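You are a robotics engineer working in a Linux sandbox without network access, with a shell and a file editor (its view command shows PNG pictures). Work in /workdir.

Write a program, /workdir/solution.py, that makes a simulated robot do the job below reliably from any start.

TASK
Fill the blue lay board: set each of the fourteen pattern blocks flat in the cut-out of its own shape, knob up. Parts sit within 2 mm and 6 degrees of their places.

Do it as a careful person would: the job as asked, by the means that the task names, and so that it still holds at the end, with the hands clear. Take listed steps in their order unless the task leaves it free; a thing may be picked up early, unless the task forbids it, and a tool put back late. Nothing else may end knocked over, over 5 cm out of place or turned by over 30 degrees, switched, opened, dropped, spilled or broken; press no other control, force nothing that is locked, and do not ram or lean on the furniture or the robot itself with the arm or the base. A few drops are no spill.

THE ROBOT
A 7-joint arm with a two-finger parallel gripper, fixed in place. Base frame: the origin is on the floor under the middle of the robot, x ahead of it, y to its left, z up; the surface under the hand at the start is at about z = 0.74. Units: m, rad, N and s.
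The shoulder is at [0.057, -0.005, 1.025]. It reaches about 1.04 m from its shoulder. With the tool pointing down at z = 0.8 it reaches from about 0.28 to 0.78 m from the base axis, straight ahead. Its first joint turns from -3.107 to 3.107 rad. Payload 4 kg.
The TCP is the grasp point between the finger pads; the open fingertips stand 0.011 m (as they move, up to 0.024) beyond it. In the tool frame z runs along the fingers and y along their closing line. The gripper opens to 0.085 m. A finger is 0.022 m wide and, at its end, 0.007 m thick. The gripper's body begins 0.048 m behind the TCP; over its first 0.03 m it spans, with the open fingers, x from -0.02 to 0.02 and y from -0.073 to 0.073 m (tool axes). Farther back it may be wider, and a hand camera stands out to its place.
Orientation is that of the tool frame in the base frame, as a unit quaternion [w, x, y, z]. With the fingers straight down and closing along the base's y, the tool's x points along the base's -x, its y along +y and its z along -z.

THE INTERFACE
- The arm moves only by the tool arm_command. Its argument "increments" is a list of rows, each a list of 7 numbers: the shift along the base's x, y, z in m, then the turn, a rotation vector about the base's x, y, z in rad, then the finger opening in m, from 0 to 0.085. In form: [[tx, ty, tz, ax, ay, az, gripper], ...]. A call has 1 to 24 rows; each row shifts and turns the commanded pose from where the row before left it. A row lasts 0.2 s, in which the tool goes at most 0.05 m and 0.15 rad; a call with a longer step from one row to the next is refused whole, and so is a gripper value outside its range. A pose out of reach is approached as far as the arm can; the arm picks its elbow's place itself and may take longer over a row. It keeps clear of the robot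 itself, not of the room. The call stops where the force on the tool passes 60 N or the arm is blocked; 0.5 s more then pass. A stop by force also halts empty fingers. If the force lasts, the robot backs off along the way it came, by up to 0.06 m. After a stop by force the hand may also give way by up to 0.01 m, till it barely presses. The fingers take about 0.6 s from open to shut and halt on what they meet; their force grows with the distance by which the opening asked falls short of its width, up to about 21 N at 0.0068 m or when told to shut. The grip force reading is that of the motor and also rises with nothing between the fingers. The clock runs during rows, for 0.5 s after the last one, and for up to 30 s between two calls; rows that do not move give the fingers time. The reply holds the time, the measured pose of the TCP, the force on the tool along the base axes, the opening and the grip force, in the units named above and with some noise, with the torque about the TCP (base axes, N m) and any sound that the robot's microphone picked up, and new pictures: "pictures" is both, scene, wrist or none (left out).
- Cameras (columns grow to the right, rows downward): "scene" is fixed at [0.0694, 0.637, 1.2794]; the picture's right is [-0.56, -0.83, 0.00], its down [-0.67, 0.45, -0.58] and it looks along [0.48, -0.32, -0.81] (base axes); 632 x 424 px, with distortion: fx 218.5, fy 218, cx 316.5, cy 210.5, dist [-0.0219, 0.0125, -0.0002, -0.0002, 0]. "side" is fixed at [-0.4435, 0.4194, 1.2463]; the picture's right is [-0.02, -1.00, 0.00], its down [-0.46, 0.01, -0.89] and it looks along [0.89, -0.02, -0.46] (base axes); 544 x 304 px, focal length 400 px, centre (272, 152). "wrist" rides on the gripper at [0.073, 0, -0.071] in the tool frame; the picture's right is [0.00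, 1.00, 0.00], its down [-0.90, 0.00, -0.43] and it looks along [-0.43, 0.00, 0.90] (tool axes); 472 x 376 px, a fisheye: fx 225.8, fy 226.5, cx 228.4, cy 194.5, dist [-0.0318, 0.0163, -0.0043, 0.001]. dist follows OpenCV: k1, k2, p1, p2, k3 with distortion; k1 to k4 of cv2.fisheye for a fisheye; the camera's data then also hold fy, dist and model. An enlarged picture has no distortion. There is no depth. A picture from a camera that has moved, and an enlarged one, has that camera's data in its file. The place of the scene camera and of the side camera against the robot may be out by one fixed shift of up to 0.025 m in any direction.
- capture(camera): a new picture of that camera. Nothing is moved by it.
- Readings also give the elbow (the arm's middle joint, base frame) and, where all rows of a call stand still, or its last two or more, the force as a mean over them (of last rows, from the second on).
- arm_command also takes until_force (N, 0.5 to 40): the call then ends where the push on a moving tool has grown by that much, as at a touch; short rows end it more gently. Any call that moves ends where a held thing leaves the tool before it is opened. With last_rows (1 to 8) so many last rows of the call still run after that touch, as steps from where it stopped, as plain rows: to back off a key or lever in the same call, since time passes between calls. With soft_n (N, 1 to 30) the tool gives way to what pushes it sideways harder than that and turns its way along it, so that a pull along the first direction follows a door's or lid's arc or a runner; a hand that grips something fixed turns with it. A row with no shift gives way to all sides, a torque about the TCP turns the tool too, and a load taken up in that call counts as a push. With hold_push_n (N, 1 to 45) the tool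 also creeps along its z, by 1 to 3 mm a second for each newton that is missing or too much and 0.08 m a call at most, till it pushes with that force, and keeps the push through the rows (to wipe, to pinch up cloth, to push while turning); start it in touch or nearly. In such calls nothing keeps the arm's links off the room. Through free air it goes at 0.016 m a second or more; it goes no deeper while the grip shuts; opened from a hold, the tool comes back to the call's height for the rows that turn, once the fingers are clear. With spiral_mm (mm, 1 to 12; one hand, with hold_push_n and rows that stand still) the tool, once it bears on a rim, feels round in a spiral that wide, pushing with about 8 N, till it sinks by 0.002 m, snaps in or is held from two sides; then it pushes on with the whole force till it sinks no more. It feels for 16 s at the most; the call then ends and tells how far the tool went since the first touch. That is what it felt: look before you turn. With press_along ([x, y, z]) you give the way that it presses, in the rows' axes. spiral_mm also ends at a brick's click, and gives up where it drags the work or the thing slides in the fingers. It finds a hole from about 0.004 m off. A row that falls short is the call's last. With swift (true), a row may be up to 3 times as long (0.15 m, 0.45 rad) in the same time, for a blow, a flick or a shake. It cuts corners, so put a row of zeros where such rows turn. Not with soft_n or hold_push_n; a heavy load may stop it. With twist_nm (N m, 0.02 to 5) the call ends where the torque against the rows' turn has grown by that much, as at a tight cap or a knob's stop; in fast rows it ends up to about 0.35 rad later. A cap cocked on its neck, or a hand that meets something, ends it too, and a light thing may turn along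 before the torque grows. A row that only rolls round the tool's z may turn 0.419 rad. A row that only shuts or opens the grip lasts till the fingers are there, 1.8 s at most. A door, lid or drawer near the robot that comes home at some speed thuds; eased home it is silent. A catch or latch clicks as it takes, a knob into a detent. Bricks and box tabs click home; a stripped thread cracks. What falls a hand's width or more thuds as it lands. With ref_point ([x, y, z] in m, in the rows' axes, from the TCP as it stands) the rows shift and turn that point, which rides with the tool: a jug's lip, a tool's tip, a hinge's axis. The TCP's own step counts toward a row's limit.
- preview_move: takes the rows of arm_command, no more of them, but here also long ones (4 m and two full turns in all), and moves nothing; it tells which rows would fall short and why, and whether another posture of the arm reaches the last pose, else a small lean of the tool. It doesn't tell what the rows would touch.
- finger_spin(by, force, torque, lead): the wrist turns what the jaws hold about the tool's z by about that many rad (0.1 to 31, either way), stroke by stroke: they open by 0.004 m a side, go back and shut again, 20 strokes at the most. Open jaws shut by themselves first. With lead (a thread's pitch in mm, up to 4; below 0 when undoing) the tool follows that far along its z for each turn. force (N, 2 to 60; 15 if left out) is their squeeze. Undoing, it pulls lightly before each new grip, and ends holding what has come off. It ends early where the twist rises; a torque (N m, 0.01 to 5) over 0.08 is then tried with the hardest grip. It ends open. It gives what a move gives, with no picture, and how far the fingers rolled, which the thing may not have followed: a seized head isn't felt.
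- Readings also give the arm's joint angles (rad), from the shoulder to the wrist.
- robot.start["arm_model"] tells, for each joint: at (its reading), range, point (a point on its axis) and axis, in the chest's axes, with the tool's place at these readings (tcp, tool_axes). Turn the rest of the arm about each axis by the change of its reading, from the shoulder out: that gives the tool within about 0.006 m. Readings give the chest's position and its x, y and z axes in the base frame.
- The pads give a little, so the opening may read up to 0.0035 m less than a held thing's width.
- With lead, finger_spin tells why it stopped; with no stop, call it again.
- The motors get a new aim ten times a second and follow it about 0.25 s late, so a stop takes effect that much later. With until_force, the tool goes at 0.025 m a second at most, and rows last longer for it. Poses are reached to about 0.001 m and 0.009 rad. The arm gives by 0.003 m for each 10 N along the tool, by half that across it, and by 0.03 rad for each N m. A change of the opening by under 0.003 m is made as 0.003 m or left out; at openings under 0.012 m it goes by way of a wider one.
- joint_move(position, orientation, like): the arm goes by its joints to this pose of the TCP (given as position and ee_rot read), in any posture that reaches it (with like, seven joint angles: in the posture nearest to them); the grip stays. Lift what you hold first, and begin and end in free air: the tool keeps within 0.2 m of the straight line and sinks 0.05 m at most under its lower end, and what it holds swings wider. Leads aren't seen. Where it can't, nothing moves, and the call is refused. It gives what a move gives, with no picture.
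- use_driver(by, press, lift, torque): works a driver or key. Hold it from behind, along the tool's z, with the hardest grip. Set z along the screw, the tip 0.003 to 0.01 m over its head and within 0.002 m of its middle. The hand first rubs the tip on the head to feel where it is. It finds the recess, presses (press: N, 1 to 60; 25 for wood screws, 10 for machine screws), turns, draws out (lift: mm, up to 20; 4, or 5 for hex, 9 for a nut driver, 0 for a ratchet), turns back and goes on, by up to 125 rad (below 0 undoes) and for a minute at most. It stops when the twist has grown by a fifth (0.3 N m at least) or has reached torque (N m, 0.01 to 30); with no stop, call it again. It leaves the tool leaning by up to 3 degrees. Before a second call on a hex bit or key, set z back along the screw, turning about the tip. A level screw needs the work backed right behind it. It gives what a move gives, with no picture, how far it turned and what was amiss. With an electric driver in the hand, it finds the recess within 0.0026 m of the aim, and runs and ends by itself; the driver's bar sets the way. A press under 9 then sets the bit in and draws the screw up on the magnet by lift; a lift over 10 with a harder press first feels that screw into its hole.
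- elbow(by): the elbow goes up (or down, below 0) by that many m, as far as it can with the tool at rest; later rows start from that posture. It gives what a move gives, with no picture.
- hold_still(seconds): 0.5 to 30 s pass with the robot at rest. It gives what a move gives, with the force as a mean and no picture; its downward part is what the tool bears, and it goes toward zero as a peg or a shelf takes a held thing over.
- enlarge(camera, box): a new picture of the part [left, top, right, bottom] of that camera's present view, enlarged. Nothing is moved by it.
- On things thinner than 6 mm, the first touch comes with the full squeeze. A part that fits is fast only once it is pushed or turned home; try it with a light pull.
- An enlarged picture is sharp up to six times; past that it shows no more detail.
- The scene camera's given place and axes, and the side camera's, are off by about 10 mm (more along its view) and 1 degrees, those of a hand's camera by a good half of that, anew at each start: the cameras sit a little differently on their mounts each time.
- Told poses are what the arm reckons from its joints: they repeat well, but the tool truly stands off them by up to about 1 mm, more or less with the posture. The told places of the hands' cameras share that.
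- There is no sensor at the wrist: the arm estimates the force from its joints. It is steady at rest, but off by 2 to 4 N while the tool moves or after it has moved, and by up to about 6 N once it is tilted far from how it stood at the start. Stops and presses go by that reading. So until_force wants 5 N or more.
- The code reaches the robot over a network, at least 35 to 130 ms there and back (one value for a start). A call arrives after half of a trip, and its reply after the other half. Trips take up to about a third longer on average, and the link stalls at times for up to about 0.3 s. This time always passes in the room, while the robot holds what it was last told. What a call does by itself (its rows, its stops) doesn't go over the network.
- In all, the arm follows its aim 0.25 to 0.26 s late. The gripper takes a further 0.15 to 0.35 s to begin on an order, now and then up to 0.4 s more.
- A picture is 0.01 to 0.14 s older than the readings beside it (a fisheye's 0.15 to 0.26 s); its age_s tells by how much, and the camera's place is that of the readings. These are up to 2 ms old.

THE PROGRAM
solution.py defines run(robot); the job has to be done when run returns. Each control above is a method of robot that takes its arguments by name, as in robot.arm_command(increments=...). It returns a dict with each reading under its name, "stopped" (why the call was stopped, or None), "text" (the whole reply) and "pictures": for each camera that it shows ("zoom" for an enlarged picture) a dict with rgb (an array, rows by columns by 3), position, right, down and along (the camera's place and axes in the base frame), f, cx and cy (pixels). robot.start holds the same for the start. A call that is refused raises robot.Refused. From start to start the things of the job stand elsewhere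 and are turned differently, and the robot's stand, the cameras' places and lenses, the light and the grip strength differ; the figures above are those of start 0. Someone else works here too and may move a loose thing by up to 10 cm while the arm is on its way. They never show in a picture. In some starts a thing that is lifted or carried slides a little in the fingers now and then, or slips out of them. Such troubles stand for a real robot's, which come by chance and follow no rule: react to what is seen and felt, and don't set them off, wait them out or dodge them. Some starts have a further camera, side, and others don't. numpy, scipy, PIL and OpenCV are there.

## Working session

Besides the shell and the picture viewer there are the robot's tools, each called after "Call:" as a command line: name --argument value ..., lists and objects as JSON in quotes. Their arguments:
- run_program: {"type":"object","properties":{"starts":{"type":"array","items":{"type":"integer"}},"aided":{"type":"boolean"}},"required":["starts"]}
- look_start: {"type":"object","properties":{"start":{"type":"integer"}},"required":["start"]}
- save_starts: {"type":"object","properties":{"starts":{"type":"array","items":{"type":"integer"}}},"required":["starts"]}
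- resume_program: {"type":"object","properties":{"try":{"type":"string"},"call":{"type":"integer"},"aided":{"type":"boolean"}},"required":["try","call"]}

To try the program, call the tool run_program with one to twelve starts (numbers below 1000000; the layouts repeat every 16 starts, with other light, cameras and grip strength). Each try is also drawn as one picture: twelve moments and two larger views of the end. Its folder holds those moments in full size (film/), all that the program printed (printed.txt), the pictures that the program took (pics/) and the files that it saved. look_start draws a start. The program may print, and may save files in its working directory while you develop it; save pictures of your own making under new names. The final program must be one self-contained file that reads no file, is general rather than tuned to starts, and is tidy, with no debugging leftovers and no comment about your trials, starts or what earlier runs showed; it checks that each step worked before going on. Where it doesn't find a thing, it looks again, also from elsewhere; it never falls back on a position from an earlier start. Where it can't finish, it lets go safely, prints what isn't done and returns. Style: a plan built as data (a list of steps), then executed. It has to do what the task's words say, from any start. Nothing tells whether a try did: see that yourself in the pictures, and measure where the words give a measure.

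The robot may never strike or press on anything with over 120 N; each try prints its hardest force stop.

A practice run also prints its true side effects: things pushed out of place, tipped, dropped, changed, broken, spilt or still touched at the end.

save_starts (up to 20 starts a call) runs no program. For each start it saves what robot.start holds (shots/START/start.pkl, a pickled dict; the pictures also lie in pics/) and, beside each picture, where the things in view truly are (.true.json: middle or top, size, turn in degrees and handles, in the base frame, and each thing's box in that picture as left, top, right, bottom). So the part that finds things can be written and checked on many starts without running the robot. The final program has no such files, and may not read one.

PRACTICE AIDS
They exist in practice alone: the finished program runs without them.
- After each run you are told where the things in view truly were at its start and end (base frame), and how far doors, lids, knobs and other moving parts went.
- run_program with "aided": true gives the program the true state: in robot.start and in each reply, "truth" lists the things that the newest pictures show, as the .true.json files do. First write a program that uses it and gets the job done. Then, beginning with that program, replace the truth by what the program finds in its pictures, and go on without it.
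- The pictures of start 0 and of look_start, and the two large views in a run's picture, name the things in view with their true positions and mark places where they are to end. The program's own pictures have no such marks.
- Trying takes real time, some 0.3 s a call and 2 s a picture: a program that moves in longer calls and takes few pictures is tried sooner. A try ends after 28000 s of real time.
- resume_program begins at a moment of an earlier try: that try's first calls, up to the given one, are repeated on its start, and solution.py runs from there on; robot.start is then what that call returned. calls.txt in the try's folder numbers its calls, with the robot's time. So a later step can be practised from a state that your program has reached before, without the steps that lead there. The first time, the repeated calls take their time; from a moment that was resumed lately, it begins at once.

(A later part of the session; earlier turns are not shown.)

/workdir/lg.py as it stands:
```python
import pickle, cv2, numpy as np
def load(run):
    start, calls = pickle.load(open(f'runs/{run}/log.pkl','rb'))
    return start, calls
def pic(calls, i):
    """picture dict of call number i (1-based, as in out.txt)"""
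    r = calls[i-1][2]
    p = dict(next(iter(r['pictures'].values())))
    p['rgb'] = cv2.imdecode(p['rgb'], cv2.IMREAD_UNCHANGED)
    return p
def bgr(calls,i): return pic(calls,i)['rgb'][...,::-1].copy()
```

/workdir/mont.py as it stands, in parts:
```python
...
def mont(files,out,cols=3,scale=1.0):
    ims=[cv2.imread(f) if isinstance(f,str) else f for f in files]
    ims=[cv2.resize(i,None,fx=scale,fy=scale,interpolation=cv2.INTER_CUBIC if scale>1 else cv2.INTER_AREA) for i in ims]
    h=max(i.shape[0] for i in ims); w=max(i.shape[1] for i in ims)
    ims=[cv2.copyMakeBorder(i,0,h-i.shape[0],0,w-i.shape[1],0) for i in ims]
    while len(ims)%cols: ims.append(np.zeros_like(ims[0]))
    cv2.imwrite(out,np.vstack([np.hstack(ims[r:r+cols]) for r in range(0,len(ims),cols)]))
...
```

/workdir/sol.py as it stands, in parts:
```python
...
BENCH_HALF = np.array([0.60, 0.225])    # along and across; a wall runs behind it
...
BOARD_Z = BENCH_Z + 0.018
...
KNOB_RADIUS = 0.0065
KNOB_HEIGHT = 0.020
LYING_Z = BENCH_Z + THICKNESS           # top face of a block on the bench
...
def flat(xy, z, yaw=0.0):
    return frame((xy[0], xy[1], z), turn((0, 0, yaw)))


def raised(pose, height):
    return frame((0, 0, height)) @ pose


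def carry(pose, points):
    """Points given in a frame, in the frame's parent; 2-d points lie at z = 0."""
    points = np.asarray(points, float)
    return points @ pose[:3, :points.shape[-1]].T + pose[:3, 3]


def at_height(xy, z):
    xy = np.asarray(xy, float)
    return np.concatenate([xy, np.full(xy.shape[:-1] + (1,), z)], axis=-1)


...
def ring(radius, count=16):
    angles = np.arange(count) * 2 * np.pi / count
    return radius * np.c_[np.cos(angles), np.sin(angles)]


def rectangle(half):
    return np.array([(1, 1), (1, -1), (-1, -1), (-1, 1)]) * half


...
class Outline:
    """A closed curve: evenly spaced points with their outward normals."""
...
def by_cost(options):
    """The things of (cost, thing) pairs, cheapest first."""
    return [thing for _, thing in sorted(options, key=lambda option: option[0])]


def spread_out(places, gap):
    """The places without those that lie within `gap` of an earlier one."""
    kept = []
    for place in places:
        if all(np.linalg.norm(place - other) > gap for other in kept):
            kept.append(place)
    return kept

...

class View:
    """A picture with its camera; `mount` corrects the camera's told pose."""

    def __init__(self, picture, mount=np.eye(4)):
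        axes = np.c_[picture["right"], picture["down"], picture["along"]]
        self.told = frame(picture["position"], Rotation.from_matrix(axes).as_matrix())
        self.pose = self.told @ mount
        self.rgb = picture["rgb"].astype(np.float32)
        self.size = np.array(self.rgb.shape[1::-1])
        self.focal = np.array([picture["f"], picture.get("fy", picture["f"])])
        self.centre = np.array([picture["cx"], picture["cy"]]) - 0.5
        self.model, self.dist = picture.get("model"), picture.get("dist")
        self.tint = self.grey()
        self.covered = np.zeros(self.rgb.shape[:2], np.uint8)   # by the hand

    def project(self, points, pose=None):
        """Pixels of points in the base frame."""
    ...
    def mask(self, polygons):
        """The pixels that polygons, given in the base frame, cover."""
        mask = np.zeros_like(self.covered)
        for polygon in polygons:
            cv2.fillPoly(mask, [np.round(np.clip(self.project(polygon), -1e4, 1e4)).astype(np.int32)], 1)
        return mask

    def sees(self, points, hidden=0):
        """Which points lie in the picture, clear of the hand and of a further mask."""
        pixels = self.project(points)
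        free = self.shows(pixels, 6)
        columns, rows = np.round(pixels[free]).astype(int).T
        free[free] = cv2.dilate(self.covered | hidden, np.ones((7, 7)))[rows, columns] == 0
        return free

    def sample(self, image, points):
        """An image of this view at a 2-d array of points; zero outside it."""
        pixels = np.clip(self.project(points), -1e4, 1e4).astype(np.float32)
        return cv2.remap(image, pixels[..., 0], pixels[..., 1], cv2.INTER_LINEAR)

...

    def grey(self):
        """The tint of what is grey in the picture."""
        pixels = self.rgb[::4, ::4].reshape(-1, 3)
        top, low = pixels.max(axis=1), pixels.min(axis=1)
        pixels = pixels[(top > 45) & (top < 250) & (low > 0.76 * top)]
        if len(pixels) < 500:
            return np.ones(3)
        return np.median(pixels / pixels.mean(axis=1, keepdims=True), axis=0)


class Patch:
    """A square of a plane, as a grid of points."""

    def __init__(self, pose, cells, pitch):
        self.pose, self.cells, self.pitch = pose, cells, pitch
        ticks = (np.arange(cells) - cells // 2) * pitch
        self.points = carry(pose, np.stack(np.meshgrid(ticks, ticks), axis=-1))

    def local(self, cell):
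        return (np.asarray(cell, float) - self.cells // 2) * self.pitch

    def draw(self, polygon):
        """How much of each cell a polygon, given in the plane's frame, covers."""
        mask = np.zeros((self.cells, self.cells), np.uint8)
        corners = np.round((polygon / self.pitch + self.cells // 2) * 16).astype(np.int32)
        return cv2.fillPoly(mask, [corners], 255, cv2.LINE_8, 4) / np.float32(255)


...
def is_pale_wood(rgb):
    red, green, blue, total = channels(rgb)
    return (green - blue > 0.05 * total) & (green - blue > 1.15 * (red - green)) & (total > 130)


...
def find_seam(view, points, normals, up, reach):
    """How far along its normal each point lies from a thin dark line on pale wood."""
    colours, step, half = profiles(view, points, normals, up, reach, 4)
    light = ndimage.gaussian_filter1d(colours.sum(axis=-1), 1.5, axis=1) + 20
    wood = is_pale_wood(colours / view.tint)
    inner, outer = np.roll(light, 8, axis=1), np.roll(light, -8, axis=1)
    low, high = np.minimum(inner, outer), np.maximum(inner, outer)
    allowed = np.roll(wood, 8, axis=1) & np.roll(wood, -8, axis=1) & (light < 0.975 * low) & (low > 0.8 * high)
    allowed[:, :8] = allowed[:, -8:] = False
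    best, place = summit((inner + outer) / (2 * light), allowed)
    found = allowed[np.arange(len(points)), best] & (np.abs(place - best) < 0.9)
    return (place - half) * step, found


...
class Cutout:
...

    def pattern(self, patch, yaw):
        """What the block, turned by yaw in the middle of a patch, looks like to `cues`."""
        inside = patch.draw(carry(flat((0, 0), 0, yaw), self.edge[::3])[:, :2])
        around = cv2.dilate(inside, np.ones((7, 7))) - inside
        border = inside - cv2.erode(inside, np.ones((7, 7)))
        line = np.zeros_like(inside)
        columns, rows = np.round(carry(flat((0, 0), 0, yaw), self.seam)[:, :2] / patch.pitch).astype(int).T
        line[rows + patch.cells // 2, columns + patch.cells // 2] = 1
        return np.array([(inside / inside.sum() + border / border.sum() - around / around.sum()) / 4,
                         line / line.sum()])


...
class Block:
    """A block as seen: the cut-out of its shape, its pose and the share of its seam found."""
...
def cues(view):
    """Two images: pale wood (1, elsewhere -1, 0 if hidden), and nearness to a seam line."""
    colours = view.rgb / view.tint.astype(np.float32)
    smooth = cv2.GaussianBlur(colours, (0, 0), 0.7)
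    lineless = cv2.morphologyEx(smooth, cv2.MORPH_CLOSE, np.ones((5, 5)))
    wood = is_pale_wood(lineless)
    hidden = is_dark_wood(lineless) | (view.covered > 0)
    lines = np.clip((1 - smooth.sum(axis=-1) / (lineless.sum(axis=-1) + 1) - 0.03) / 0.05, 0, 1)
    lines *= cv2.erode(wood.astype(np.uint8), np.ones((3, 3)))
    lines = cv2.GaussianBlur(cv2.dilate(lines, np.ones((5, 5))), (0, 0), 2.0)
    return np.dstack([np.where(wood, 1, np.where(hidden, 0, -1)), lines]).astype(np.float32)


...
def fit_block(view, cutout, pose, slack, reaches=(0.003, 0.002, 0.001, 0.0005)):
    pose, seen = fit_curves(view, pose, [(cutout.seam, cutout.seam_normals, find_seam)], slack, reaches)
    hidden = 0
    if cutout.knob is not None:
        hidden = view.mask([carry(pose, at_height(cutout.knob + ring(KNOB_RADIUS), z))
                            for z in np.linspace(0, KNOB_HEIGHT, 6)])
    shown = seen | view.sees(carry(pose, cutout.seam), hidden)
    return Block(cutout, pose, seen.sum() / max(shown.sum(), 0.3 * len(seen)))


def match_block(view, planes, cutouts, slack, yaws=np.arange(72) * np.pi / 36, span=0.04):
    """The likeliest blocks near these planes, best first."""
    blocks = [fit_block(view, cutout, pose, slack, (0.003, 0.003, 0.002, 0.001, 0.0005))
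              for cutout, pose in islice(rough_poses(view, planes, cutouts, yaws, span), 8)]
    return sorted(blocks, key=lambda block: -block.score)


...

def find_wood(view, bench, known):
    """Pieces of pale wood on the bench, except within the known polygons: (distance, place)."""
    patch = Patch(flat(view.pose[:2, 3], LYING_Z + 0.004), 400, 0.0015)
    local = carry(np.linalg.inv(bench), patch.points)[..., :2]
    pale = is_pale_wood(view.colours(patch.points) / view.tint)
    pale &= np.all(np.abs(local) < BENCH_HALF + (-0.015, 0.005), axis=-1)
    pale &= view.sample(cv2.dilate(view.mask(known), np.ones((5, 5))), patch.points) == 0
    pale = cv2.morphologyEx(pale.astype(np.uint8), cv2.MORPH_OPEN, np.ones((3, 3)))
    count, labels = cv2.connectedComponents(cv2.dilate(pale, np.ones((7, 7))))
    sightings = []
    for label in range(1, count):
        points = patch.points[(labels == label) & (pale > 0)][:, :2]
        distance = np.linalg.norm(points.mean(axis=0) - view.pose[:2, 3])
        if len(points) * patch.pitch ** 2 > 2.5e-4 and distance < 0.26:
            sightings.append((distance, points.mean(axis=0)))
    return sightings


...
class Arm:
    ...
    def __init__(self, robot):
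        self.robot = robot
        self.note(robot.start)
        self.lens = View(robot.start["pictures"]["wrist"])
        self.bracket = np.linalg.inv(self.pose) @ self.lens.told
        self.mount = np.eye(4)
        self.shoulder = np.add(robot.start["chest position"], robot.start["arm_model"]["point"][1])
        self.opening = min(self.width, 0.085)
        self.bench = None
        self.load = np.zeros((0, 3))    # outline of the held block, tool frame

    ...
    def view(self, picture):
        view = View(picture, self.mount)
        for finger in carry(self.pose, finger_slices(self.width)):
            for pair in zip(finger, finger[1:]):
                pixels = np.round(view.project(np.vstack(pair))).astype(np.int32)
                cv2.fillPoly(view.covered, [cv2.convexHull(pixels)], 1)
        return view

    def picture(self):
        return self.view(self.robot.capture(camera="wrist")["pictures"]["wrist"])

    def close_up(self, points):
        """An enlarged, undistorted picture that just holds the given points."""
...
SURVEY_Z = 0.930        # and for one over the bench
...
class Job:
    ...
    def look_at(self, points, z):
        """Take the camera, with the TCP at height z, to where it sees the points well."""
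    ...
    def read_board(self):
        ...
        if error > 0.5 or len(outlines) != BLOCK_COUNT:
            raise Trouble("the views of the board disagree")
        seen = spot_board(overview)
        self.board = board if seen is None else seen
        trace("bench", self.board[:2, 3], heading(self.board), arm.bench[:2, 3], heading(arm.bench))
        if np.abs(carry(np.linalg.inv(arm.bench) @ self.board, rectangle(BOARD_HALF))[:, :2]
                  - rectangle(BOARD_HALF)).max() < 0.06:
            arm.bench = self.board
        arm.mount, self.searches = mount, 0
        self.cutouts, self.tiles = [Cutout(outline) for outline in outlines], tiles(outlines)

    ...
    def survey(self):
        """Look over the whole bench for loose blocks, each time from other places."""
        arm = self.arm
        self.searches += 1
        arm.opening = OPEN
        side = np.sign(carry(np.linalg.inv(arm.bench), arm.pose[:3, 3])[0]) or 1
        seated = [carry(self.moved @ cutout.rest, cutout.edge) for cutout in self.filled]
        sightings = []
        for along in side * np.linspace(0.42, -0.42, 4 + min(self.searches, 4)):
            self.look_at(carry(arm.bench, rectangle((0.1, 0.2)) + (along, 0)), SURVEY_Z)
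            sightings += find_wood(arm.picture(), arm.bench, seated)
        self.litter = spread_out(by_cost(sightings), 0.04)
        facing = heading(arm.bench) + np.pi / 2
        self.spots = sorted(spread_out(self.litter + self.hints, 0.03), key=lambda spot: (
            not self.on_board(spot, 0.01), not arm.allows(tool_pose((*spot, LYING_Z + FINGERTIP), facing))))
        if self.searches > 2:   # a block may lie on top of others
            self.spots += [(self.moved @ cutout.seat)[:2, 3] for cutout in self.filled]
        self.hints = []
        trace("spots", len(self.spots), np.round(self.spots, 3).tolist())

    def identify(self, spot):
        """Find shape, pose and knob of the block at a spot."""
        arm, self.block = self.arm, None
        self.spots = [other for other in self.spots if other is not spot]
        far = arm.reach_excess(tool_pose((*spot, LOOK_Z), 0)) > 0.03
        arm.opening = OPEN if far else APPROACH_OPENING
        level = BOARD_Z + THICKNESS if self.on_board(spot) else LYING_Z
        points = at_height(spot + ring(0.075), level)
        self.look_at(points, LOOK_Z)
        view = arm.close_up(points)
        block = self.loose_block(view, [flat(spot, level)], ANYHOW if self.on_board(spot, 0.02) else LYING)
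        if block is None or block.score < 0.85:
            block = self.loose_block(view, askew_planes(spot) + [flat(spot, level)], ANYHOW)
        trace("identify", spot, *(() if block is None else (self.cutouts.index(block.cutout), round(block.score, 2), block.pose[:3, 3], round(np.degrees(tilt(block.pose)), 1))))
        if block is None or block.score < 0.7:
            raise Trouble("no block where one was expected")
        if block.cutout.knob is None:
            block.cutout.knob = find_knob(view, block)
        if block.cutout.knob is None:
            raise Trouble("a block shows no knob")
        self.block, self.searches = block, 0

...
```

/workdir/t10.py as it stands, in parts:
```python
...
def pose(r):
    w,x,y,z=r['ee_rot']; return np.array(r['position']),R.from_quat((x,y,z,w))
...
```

```bash
cd /workdir && python3 - <<'EOF'
import re,glob
def sub(path, old, new):
    s=open(path).read(); assert s.count(old)==1,(path,old,s.count(old)); open(path,'w').write(s.replace(old,new))
V,B,K,A,G='src/c_view.py','src/d_board.py','src/e_block.py','src/f_arm.py','src/g_job.py'
sub(V,'''class View:
    """A picture with its camera; `mount` corrects the camera's told pose."""

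    def __init__(self, picture, mount=np.eye(4)):''','''def tint_of_grey(rgb):
    """A camera's colour cast, from what is nearly grey in its picture."""
    pixels = rgb[::4, ::4].reshape(-1, 3).astype(np.float32)
    top, low = pixels.max(axis=1), pixels.min(axis=1)
    pixels = pixels[(top > 45) & (top < 250) & (low > 0.76 * top)]
    if len(pixels) < 500:
        return np.ones(3, np.float32)
    return np.median(pixels / pixels.mean(axis=1, keepdims=True), axis=0)


class View:
    """A picture, freed of its colour cast, with its camera; `mount` corrects the told pose."""

    def __init__(self, picture, mount=np.eye(4), tint=None):''')
sub(V,'''        self.rgb = picture["rgb"].astype(np.float32)
''','''        self.tint = tint_of_grey(picture["rgb"]) if tint is None else tint
        self.rgb = picture["rgb"] / self.tint
''')
sub(V,'''        self.tint = self.grey()
''','')
sub(V,'# by the hand','# pixels to be ignored')
s=open(V).read(); a=s.index('    def grey(self)'); b=s.index('class Patch'); open(V,'w').write(s[:a].rstrip()+'\n\n\n'+s[b:])
sub(V,'''    return (green - blue > 0.05 * total) & (green - blue > 1.15 * (red - green)) & (total > 130)''',
'''    hue = np.interp(green, (215, 250), (0.05, 0.025))   # colours fade towards white
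    return (green - blue > hue * total) & (green - blue > 1.15 * (red - green)) & (total > 110)''')
sub(V,'clear of the hand and of a further mask','outside what is covered and a further mask')
for f in (V,B,K):
    s=open(f).read()
    s=s.replace('    colours = view.rgb / view.tint.astype(np.float32)\n    smooth = cv2.GaussianBlur(colours,','    smooth = cv2.GaussianBlur(view.rgb,').replace(' / view.tint','')
    open(f,'w').write(s)
sub(K,'''    lines *= cv2.erode(wood.astype(np.uint8), np.ones((3, 3)))
''','''    lines *= cv2.erode((wood & ~hidden).astype(np.uint8), np.ones((3, 3)))
''')
sub(K,'''        hidden = view.mask([carry(pose, at_height(cutout.knob + ring(KNOB_RADIUS), z))
                            for z in np.linspace(0, KNOB_HEIGHT, 6)])
    shown = seen | view.sees(carry(pose, cutout.seam), hidden)
    return Block(cutout, pose, seen.sum() / max(shown.sum(), 0.3 * len(seen)))''','''        hidden = view.mask(cutout.knob_slices(pose))
    shown = view.sees(carry(pose, cutout.seam), hidden)
    return Block(cutout, pose, seen[shown].sum() / max(shown.sum(), 0.2 * len(seen)))''')
sub(K,'''    def pattern(self''','''    def knob_slices(self, pose, margin=0.0):
        """Circles that make up the knob of the block at a pose."""
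        return [carry(pose, at_height(self.knob + ring(KNOB_RADIUS + margin), z))
                for z in np.linspace(0, KNOB_HEIGHT, 6)]

    def pattern(self''')
s=open(K).read(); a=s.index('def find_wood(')
open(K,'w').write(s[:a]+'''def find_loose(view, bench, seated):
    """Signs of blocks on the bench, but for the seated ones, (cut-out, pose): (distance, place)."""
    patch = Patch(flat(view.pose[:2, 3], LYING_Z + 0.004), 400, 0.0015)
    colours = view.colours(patch.points)
    local = carry(np.linalg.inv(bench), patch.points)[..., :2]
    on_bench = np.all(np.abs(local) < BENCH_HALF + (-0.015, 0.005), axis=-1)
    tops = view.mask(carry(pose, 1.15 * cutout.edge) for cutout, pose in seated)
    knobs = view.mask(circle for cutout, pose in seated for circle in cutout.knob_slices(pose, 0.004))
    signs = np.zeros(on_bench.shape, np.uint8)
    for test, known, width, longest in ((is_pale_wood, tops, 3, 0.3), (is_dark_wood, knobs, 6, 0.045)):
        found = test(colours) & on_bench & (view.sample(known | view.covered, patch.points) == 0)
        found = ndimage.binary_opening(found, np.ones((width, width)))
        _, labels, boxes, _ = cv2.connectedComponentsWithStats(found.astype(np.uint8))
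        likely = (boxes[:, 2:4].max(axis=1) * patch.pitch < longest) & (boxes[:, 4] * patch.pitch ** 2 > 1e-4)
        signs |= found & likely[labels]
    count, labels = cv2.connectedComponents(cv2.dilate(signs, np.ones((5, 5))))
    places = [patch.points[(labels == label) & (signs > 0)][:, :2].mean(axis=0) for label in range(1, count)]
    return [(np.linalg.norm(place - view.pose[:2, 3]), place) for place in places]
''')
sub(A,'''        self.mount = np.eye(4)
''','''        self.mount, self.tint = np.eye(4), None
''')
sub(A,'view = View(picture, self.mount)','view = View(picture, self.mount, self.tint)')
sub(G,'''        arm.mount, self.searches = mount, 0
''','''        arm.mount, arm.tint, self.searches = mount, np.median([view.tint for view in views], axis=0), 0
''')
sub(G,'''        seated = [carry(self.moved @ cutout.rest, cutout.edge) for cutout in self.filled]
        sightings = []
        for along in side * np.linspace(0.42, -0.42, 4 + min(self.searches, 4)):
            self.look_at(carry(arm.bench, rectangle((0.1, 0.2)) + (along, 0)), SURVEY_Z)
            sightings += find_wood(arm.picture(), arm.bench, seated)
        self.litter = spread_out(by_cost(sightings), 0.04)
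''','''        seated = [(cutout, self.moved @ cutout.rest) for cutout in self.filled]
        sightings = []
        for along in side * np.linspace(0.42, -0.42, 4 + min(self.searches, 4)):
            self.look_at(carry(arm.bench, rectangle((0.1, 0.2)) + (along, 0)), SURVEY_Z)
            rim = Outline(rectangle((0.18, BENCH_HALF[1])) + (along, 0), 0.04).points
            sightings += find_loose(arm.close_up(carry(raised(arm.bench, LYING_Z - BOARD_Z), rim)), arm.bench, seated)
        self.litter = spread_out(by_cost(sighting for sighting in sightings if sighting[0] < 0.32), 0.04)
''')
sub(G,'''        if self.searches > 2:   # a block may lie on top of others
            self.spots += [(self.moved @ cutout.seat)[:2, 3] for cutout in self.filled]
''','')
sub(G,'''        view = arm.close_up(points)
        block = self.loose_block''','''        view = arm.close_up(points)
        for cutout in self.filled:
            seam = np.round(view.project(carry(self.moved @ cutout.rest, cutout.seam))).astype(np.int32)
            cv2.polylines(view.covered, [seam], True, 1, 7)
        block = self.loose_block''')
sub(K,'span=0.04):','span=0.05):')
EOF
./build.sh dbg.py; grep -n "tint" sol.py; grep -B3 -A6 "weak" runs/008_start4/out.txt | grep -v "  board" | cut -c1-140;  grep -B5 -A8 "lowered [^N]" runs/008_start5/out.txt | grep -v "  board" | cut -c1-140
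```

```text
137:def tint_of_grey(rgb):
150:    def __init__(self, picture, mount=np.eye(4), tint=None):
154:        self.tint = tint_of_grey(picture["rgb"]) if tint is None else tint
155:        self.rgb = picture["rgb"] / self.tint
661:        self.mount, self.tint = np.eye(4), None
806:        view = View(picture, self.mount, self.tint)
1006:        arm.mount, arm.tint, self.searches = mount, np.median([view.tint for view in views], axis=0), 0
407 identify [0.3431, 0.2226] 3 0.96 [0.3395, 0.2179, 0.745] 0.0
411 pre-grasp 0.99 [-1.49  0.19  0.27]
414 grip 0.0128
418   weak 0.62
418   held 0.63 [-1.01  1.05 37.38] [0.39 0.24 1.02] misfit 1.72 knob [-1.57 -0.45 26.45] tilt 0.6
420   held 0.88 [-0.55 -0.23  5.67] [ 0.23 -0.29  0.15] misfit 0.67 knob [-1.54 -0.42 26.46] tilt 0.6
421 lowered None
422   weak 0.62
422   held 0.62 [0.14 0.16 1.48] [-0.31 -0.2   0.04] misfit 0.23 knob [-1.83 -0.38 26.49] tilt 0.6
425 judge 3 0.99 misfit 1.31 proud -1.31
430 identify [0.8024, 0.0967] 11 1.0 [0.8068, 0.0966, 0.746] 0.0
431 fetch 9.999578656909012 [0.8043, 0.0943, 0.7741] [0.6714, 0.0939, 0.774]
187 grip 0.0127
191   held 0.98 [-1.25 -2.4  37.37] [-0.43  0.48  0.7 ] misfit 3.04 knob [ 1.63  0.54 26.21] tilt 0.2
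193   held 0.98 [0.35 0.45 5.61] [ 0.36 -0.1  -0.24] misfit 0.69 knob [ 1.46  1.09 26.02] tilt 0.3
194 lowered stopped in row 5: the force on the tool changed by as much as was asked; the commanded pose now lies on the row's line, as far a
195   held 0.99 [ 0.04 -0.41  1.71] [-0.22  0.09  0.07] misfit 0.44 knob [ 1.3   0.76 25.89] tilt 0.3
198 judge 5 0.98 misfit 1.28 proud -0.99
202 identify [0.6882, 0.2997] 12 1.0 [0.6956, 0.3123, 0.7461] 0.0
206 pre-grasp 1.0 [-0.8  -0.68  0.72]
209 grip 0.0127
```

```bash
cd /workdir && sed -n '/^41[89]/p;/^42[0-5]/p' runs/008_start4/out.txt | cut -c1-140; sed -n '/^19[1-8]/p' runs/008_start5/out.txt | cut -c1-140; python3 - <<'EOF'
from lg import *; from mont import mont
s,c=load('008_start5'); s4,c4=load('008_start4')
for cc,ids,nm in ((c4,(413,419,421,422,425),'collar'),(c,(186,192,194,195,198),'facing')):
    for i in ids:
        r=cc[i-1][2]; print(i,r.get('position'),r.get('mean force'),[(t['centre'],t['tilt'],t['foot_top_z']) for t in r['truth'] if nm in t['name']] if isinstance(r['truth'],list) else '')
mont([bgr(c4,i) for i in (418,422,425)]+[bgr(c,i) for i in (193,195,198)],'v/a.png',3,0.85)
EOF
```

```text
418   weak 0.62
418   board 342 367 [-0.    0.65  0.56] [ 0.91  0.63 -0.94]
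418   held 0.63 [-1.01  1.05 37.38] [0.39 0.24 1.02] misfit 1.72 knob [-1.57 -0.45 26.45] tilt 0.6
420   board 252 326 [0.32 0.85 0.71] [ 0.45  1.93 -1.11]
420   held 0.88 [-0.55 -0.23  5.67] [ 0.23 -0.29  0.15] misfit 0.67 knob [-1.54 -0.42 26.46] tilt 0.6
421 lowered None
422   weak 0.62
422   board 165 263 [0.3  0.76 0.97] [ 0.58  3.22 -0.38]
422   held 0.62 [0.14 0.16 1.48] [-0.31 -0.2   0.04] misfit 0.23 knob [-1.83 -0.38 26.49] tilt 0.6
425   board 318 349 [0.11 0.58 0.66] [ 0.86  4.04 -0.43]
425 judge 3 0.99 misfit 1.31 proud -1.31
191   board 452 498 [0.43 2.17 1.39] [ 1.18 -0.7   2.25]
191   held 0.98 [-1.25 -2.4  37.37] [-0.43  0.48  0.7 ] misfit 3.04 knob [ 1.63  0.54 26.21] tilt 0.2
193   board 350 391 [0.52 1.66 1.93] [ 1.46 -1.01  1.7 ]
193   held 0.98 [0.35 0.45 5.61] [ 0.36 -0.1  -0.24] misfit 0.69 knob [ 1.46  1.09 26.02] tilt 0.3
194 lowered stopped in row 5: the force on the tool changed by as much as was asked; the commanded pose now lies on the row's line, as far a
195   board 335 367 [0.22 1.87 1.79] [ 1.9  -1.19  0.88]
195   held 0.99 [ 0.04 -0.41  1.71] [-0.22  0.09  0.07] misfit 0.44 knob [ 1.3   0.76 25.89] tilt 0.3
198   board 437 458 [0.45 1.7  1.33] [ 2.18 -1.32  1.05]
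198 judge 5 0.98 misfit 1.28 proud -0.99
413 [0.3351, 0.2213, 0.7717] [0.83, 1.84, -0.39] [([0.34, 0.218, 0.753], 0, [0.74, 0.766])]
419 [0.4183, 0.3198, 0.7929] [-0.91, 1.97, 0.27] [([0.416, 0.317, 0.774], 1, [0.761, 0.787])]
421 [0.4193, 0.3202, 0.789] [-1.12, 0.95, 4.93] [([0.417, 0.318, 0.77], 1, [0.756, 0.784])]
422 None None [([0.417, 0.318, 0.77], 1, [0.756, 0.784])]
425 None None [([0.415, 0.318, 0.767], 0, [0.754, 0.78])]
186 [0.5573, 0.339, 0.7728] [-0.64, -0.19, 0.43] [([0.563, 0.351, 0.753], 0, [0.74, 0.766])]
192 [0.5544, -0.0771, 0.7936] [0.51, 0.2, -0.38] [([0.565, -0.085, 0.774], 1, [0.761, 0.787])]
194 [0.5538, -0.0779, 0.7894] [-3.4, -0.34, 5.67] [([0.565, -0.086, 0.77], 1, [0.757, 0.783])]
195 None None [([0.565, -0.086, 0.77], 1, [0.757, 0.783])]
198 None None [([0.564, -0.085, 0.767], 0, [0.754, 0.78])]
```

View /workdir/v/a.png

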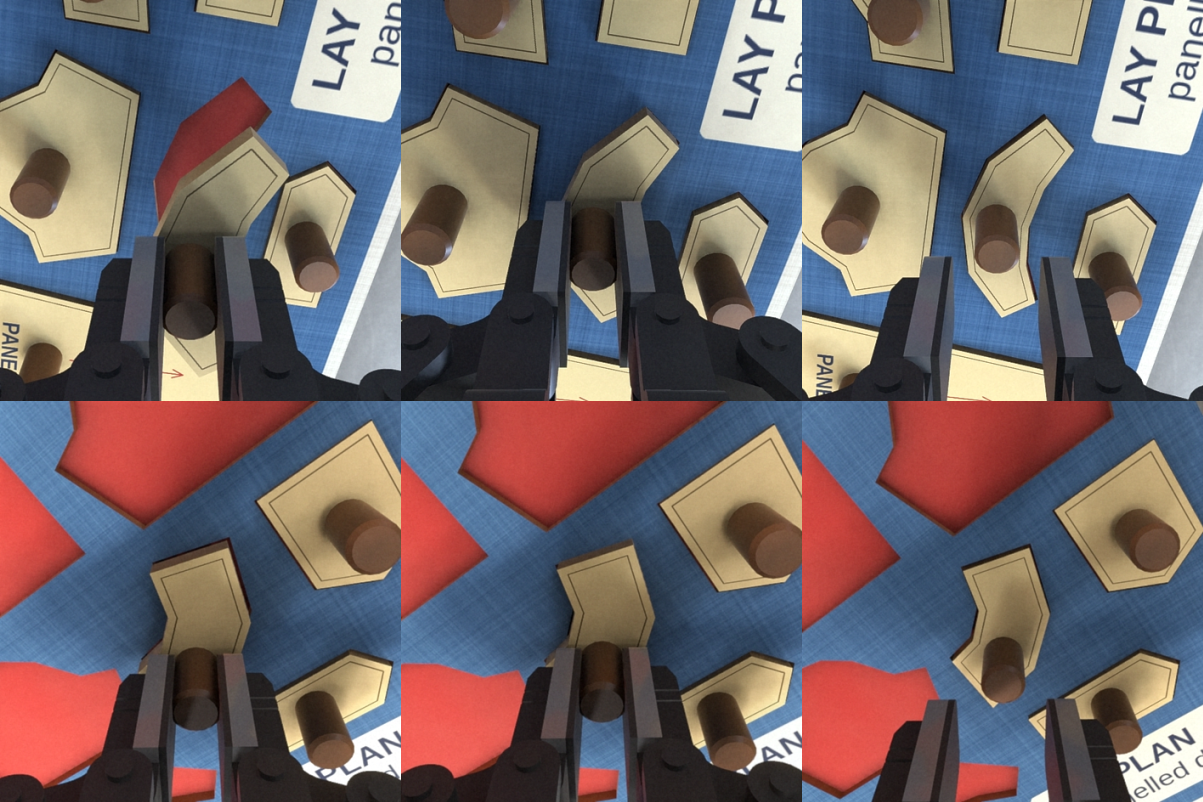

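```bash
cd /workdir && cat build.sh && wc -l src/*.py && cat src/a_head.py src/b_geom.py src/c_view.py
```

```text
#!/bin/bash
cd /workdir; cat src/[a-z]_*.py > sol.py; cp sol.py solution.py; [ -n "$1" ] && cat $1 >> solution.py; python3 -m pyflakes solution.py 2>/dev/null; python3 -c "import ast;ast.parse(open('solution.py').read())"
   33 src/a_head.py
  100 src/b_geom.py
  209 src/c_view.py
  110 src/d_board.py
  151 src/e_block.py
  232 src/f_arm.py
  523 src/g_job.py
   63 src/h_plan.py
 1421 total
"""Fill the lay board with its fourteen pattern blocks.

The board is read from several sides, which gives the outline of each cut-out
and the true mount of the hand camera.  Each loose block is then matched to an
outline, taken by its knob, lined up over its cut-out with block and board in
one picture, lowered in and checked.  Units: m, rad, N.
"""
from dataclasses import dataclass
from itertools import islice
from typing import Callable

import cv2
import numpy as np
from scipy import fft, ndimage
from scipy.optimize import least_squares
from scipy.spatial import cKDTree
from scipy.spatial.transform import Rotation

# The bench and the parts.
BLOCK_COUNT = 14
BENCH_Z = 0.740
BENCH_HALF = np.array([0.60, 0.225])    # along and across; a wall runs behind it
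BOARD_HALF = np.array([0.166, 0.119])   # the board lies in the middle of the bench
BOARD_Z = BENCH_Z + 0.018
RECESS = 0.004                          # depth of a cut-out
THICKNESS = 0.006                       # of a block, without its knob
PLAY = 0.0008                           # between a block and the rim of its cut-out
SEAM = 0.0028                           # from that rim to the line printed on the block
KNOB_RADIUS = 0.0065
KNOB_HEIGHT = 0.020
LYING_Z = BENCH_Z + THICKNESS           # top face of a block on the bench
SEATED_Z = BOARD_Z - RECESS + THICKNESS  # and of one in its cut-out


# ---------------------------------------------------------------- geometry

def turn(vector):
    return Rotation.from_rotvec(vector).as_matrix()


def frame(position=(0, 0, 0), rotation=np.eye(3)):
    pose = np.eye(4)
    pose[:3, :3], pose[:3, 3] = rotation, position
    return pose


def nudge(step):
    """The pose for a shift and a rotation vector, six numbers."""
    return frame(step[:3], turn(step[3:]))


def flat(xy, z, yaw=0.0):
    return frame((xy[0], xy[1], z), turn((0, 0, yaw)))


def raised(pose, height):
    return frame((0, 0, height)) @ pose


def carry(pose, points):
    """Points given in a frame, in the frame's parent; 2-d points lie at z = 0."""
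    points = np.asarray(points, float)
    return points @ pose[:3, :points.shape[-1]].T + pose[:3, 3]


def at_height(xy, z):
    xy = np.asarray(xy, float)
    return np.concatenate([xy, np.full(xy.shape[:-1] + (1,), z)], axis=-1)


def heading(pose):
    return np.arctan2(pose[1, 0], pose[0, 0])


def tilt(pose):
    return np.arccos(min(abs(pose[2, 2]), 1.0))


def wrap(angle):
    return (angle + np.pi) % (2 * np.pi) - np.pi


def ring(radius, count=16):
    angles = np.arange(count) * 2 * np.pi / count
    return radius * np.c_[np.cos(angles), np.sin(angles)]


def rectangle(half):
    return np.array([(1, 1), (1, -1), (-1, -1), (-1, 1)]) * half


def area_and_middle(points):
    """Signed area and centroid of a polygon."""
    here = points[:, :2]
    there = np.roll(here, -1, axis=0)
    cross = here[:, 0] * there[:, 1] - there[:, 0] * here[:, 1]
    return cross.sum() / 2, cross @ (here + there) / (3 * cross.sum())


class Outline:
    """A closed curve: evenly spaced points with their outward normals."""

    def __init__(self, points, spacing=0.0005):
        points = points[:, :2] if area_and_middle(points)[0] > 0 else points[::-1, :2]
        loop = np.vstack([points, points[:1]])
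        run = np.r_[0, np.cumsum(np.linalg.norm(np.diff(loop, axis=0), axis=1))]
        marks = np.linspace(0, run[-1], int(run[-1] / spacing), endpoint=False)
        self.points = np.c_[np.interp(marks, run, loop[:, 0]), np.interp(marks, run, loop[:, 1])]
        along = ndimage.gaussian_filter1d(self.points, 1.6, axis=0, order=1, mode="wrap")
        self.normals = np.c_[along[:, 1], -along[:, 0]] / np.linalg.norm(along, axis=1)[:, None]
        self.area, self.middle = area_and_middle(self.points)

    def inset(self, depth):
        """Points and normals of the curve that much further in, corners left out."""
        points = self.points - depth * self.normals
        bend = np.sum(np.roll(self.normals, 2, axis=0) * np.roll(self.normals, -2, axis=0), axis=1)
        keep = (bend > np.cos(0.3)) & (cKDTree(self.points).query(points)[0] > depth - 0.0001)
        return points[keep], self.normals[keep]



def by_cost(options):
    """The things of (cost, thing) pairs, cheapest first."""
    return [thing for _, thing in sorted(options, key=lambda option: option[0])]


def spread_out(places, gap):
    """The places without those that lie within `gap` of an earlier one."""
    kept = []
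    for place in places:
        if all(np.linalg.norm(place - other) > gap for other in kept):
            kept.append(place)
    return kept

# ---------------------------------------------------------------- pictures

def tint_of_grey(rgb):
    """A camera's colour cast, from what is nearly grey in its picture."""
    pixels = rgb[::4, ::4].reshape(-1, 3).astype(np.float32)
    top, low = pixels.max(axis=1), pixels.min(axis=1)
    pixels = pixels[(top > 45) & (top < 250) & (low > 0.76 * top)]
    if len(pixels) < 500:
        return np.ones(3, np.float32)
    return np.median(pixels / pixels.mean(axis=1, keepdims=True), axis=0)


class View:
    """A picture, freed of its colour cast, with its camera; `mount` corrects the told pose."""

    def __init__(self, picture, mount=np.eye(4), tint=None):
        axes = np.c_[picture["right"], picture["down"], picture["along"]]
        self.told = frame(picture["position"], Rotation.from_matrix(axes).as_matrix())
        self.pose = self.told @ mount
        self.tint = tint_of_grey(picture["rgb"]) if tint is None else tint
        self.rgb = picture["rgb"] / self.tint
        self.size = np.array(self.rgb.shape[1::-1])
        self.focal = np.array([picture["f"], picture.get("fy", picture["f"])])
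        self.centre = np.array([picture["cx"], picture["cy"]]) - 0.5
        self.model, self.dist = picture.get("model"), picture.get("dist")
        self.covered = np.zeros(self.rgb.shape[:2], np.uint8)   # pixels to be ignored

    def project(self, points, pose=None):
        """Pixels of points in the base frame."""
        pose = self.pose if pose is None else pose
        rays = (points - pose[:3, 3]) @ pose[:3, :3]
        side, depth = rays[..., :2], rays[..., 2:]
        if self.model == "fisheye":
            radius = np.maximum(np.linalg.norm(side, axis=-1, keepdims=True), 1e-9)
            angle = np.arctan2(radius, depth)
            plane = side / radius * angle * np.polyval(np.r_[self.dist[::-1], 1], angle ** 2)
        else:
            plane = side / np.maximum(depth, 1e-3)
            if self.model == "radial":
                square = np.sum(plane ** 2, axis=-1, keepdims=True)
                plane = plane * (1 + self.dist[0] * square + self.dist[1] * square ** 2)
        return plane * self.focal + self.centre

    def on_level(self, pixels, z):
        """Where the rays of pixels of an undistorted picture meet the height z."""
        rays = at_height((pixels - self.centre) / self.focal, 1.0) @ self.pose[:3, :3].T
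        return self.pose[:3, 3] + rays * (z - self.pose[2, 3]) / rays[:, 2:]

    def shows(self, pixels, border=2):
        return np.all((pixels > border) & (pixels < self.size - 1 - border), axis=-1)

    def mask(self, polygons):
        """The pixels that polygons, given in the base frame, cover."""
        mask = np.zeros_like(self.covered)
        for polygon in polygons:
            cv2.fillPoly(mask, [np.round(np.clip(self.project(polygon), -1e4, 1e4)).astype(np.int32)], 1)
        return mask

    def sees(self, points, hidden=0):
        """Which points lie in the picture, outside what is covered and a further mask."""
        pixels = self.project(points)
        free = self.shows(pixels, 6)
        columns, rows = np.round(pixels[free]).astype(int).T
        free[free] = cv2.dilate(self.covered | hidden, np.ones((7, 7)))[rows, columns] == 0
        return free

    def sample(self, image, points):
        """An image of this view at a 2-d array of points; zero outside it."""
        pixels = np.clip(self.project(points), -1e4, 1e4).astype(np.float32)
        return cv2.remap(image, pixels[..., 0], pixels[..., 1], cv2.INTER_LINEAR)

    def colours(self, points):
        return self.sample(self.rgb, points)


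class Patch:
    """A square of a plane, as a grid of points."""

    def __init__(self, pose, cells, pitch):
        self.pose, self.cells, self.pitch = pose, cells, pitch
        ticks = (np.arange(cells) - cells // 2) * pitch
        self.points = carry(pose, np.stack(np.meshgrid(ticks, ticks), axis=-1))

    def local(self, cell):
        return (np.asarray(cell, float) - self.cells // 2) * self.pitch

    def draw(self, polygon):
        """How much of each cell a polygon, given in the plane's frame, covers."""
        mask = np.zeros((self.cells, self.cells), np.uint8)
        corners = np.round((polygon / self.pitch + self.cells // 2) * 16).astype(np.int32)
        return cv2.fillPoly(mask, [corners], 255, cv2.LINE_8, 4) / np.float32(255)


def channels(rgb):
    return rgb[..., 0], rgb[..., 1], rgb[..., 2], rgb.sum(axis=-1) + 20


def is_blue(rgb):
    red, _, blue, total = channels(rgb)
    return blue - red > 0.08 * total


def is_red(rgb):
    red, green, blue, total = channels(rgb)
    return (red - green > 0.18 * total) & (green - blue < 0.08 * total)


def is_pale_wood(rgb):
    red, green, blue, total = channels(rgb)
    hue = np.interp(green, (215, 250), (0.05, 0.025))   # colours fade towards white
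    return (green - blue > hue * total) & (green - blue > 1.15 * (red - green)) & (total > 110)


def is_dark_wood(rgb):
    red, green, blue, total = channels(rgb)
    return (red - green > 0.06 * total) & (red - green > 1.1 * (green - blue)) & ~is_red(rgb)


def summit(scores, allowed=None):
    """For each row, the place of its highest score, to a fraction of a step."""
    ranked = scores if allowed is None else np.where(allowed, scores, -np.inf)
    best = np.clip(ranked.argmax(axis=1), 1, scores.shape[1] - 2)
    rows = np.arange(len(scores))
    before, here, after = (scores[rows, best + k] for k in (-1, 0, 1))
    bend = np.minimum(before - 2 * here + after, -1e-9)
    return best, best + np.clip(0.5 * (before - after) / bend, -1, 1)


def profiles(view, points, normals, up, reach, margin):
    """Colours across a curve, in steps of a third of a pixel.

    They span `reach` (m) and `margin` pixels more to each side.  Also returns
    the length of a step at each point and the number of the middle step.
    """
    here = view.project(points)
    across = view.project(points + 1e-4 * normals) - here
    sideways = np.cross(normals, up)
    along = view.project(points + 1e-4 * sideways) - here
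    density = 1e4 * np.abs(across[:, 0] * along[:, 1] - across[:, 1] * along[:, 0]) \
        / np.linalg.norm(along, axis=1)
    step = 1 / (3 * np.maximum(density, 300))
    half = int(reach / np.median(step)) + 3 * margin
    lines = points[:, None] + normals[:, None] * np.outer(step, np.arange(-half, half + 1))[..., None]
    colours = sum(view.colours(lines + (k * step)[:, None, None] * sideways[:, None]) for k in (-3, 0, 3))
    return colours / 3, step, half


def find_rim(view, points, normals, up, reach):
    """How far along its normal each point lies from the edge of the board's blue."""
    colours, step, half = profiles(view, points, normals, up, reach, 5)
    slope = ndimage.gaussian_filter1d(colours[..., 2] - colours[..., 0], 2.2, axis=1, order=1)
    red, _, blue, total = channels(colours)
    allowed = np.roll(is_blue(colours), -9, axis=1) & np.roll(red - blue > 0.05 * total, 9, axis=1)
    allowed[:, :9] = allowed[:, -9:] = False
    best, place = summit(slope, allowed)
    rows = np.arange(len(points))
    found = allowed[rows, best] & (slope[rows, best] > 1.5) & (np.abs(place - best) < 0.9)
    return (place - half) * step, found


def find_seam(view, points, normals, up, reach):
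    """How far along its normal each point lies from a thin dark line on pale wood."""
    colours, step, half = profiles(view, points, normals, up, reach, 4)
    light = ndimage.gaussian_filter1d(colours.sum(axis=-1), 1.5, axis=1) + 20
    wood = is_pale_wood(colours)
    inner, outer = np.roll(light, 8, axis=1), np.roll(light, -8, axis=1)
    low, high = np.minimum(inner, outer), np.maximum(inner, outer)
    allowed = np.roll(wood, 8, axis=1) & np.roll(wood, -8, axis=1) & (light < 0.975 * low) & (low > 0.8 * high)
    allowed[:, :8] = allowed[:, -8:] = False
    best, place = summit((inner + outer) / (2 * light), allowed)
    found = allowed[np.arange(len(points)), best] & (np.abs(place - best) < 0.9)
    return (place - half) * step, found


def fit_curves(view, pose, curves, slack, reaches):
    """Move `pose` until curves, given in its frame, lie on what the picture shows.

    Each curve is (points, normals, finder).  `slack` is how far the pose may be
    off: three shifts and three turns in its frame.  Returns the pose and which
    points were seen where it puts them.
    """
    points, normals = (np.vstack([curve[part] for curve in curves]) for part in (0, 1))
    step, seen = np.zeros(6), np.zeros(len(points), bool)
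    for reach in reaches:
        guess = pose @ nudge(step)
        up = guess[:3, 2]
        offset, found = np.hstack([finder(view, carry(guess, part), ways @ guess[:3, :2].T, up, reach)
                                   for part, ways, finder in curves])
        found = found > 0
        if found.sum() < 20:
            return guess, np.zeros(len(points), bool)
        places, ways = carry(guess, points[found]), normals[found] @ guess[:3, :2].T
        wanted = view.project(places + offset[found, None] * ways)
        along = view.project(places + 1e-4 * np.cross(up, ways)) - view.project(places)
        across = np.c_[along[:, 1], -along[:, 0]] / np.linalg.norm(along, axis=1)[:, None]
        scale = max(0.3, 0.3 * reach * view.focal[0] / np.linalg.norm(guess[:3, 3] - view.pose[:3, 3]))

        def misses(step):
            return np.sum((view.project(carry(pose @ nudge(step), points[found])) - wanted) * across, axis=1)

        def costs(step):    # neighbouring points err alike, so each counts for little
            miss = misses(step)
            return np.r_[0.3 * np.sign(miss) * np.sqrt(np.log1p((miss / scale) ** 2)), step / slack]

        step = least_squares(costs, step, x_scale=1e-3, method="lm", max_nfev=150).x
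        seen = found.copy()
        seen[found] = np.abs(misses(step)) < 0.9
    return pose @ nudge(step), seen
```

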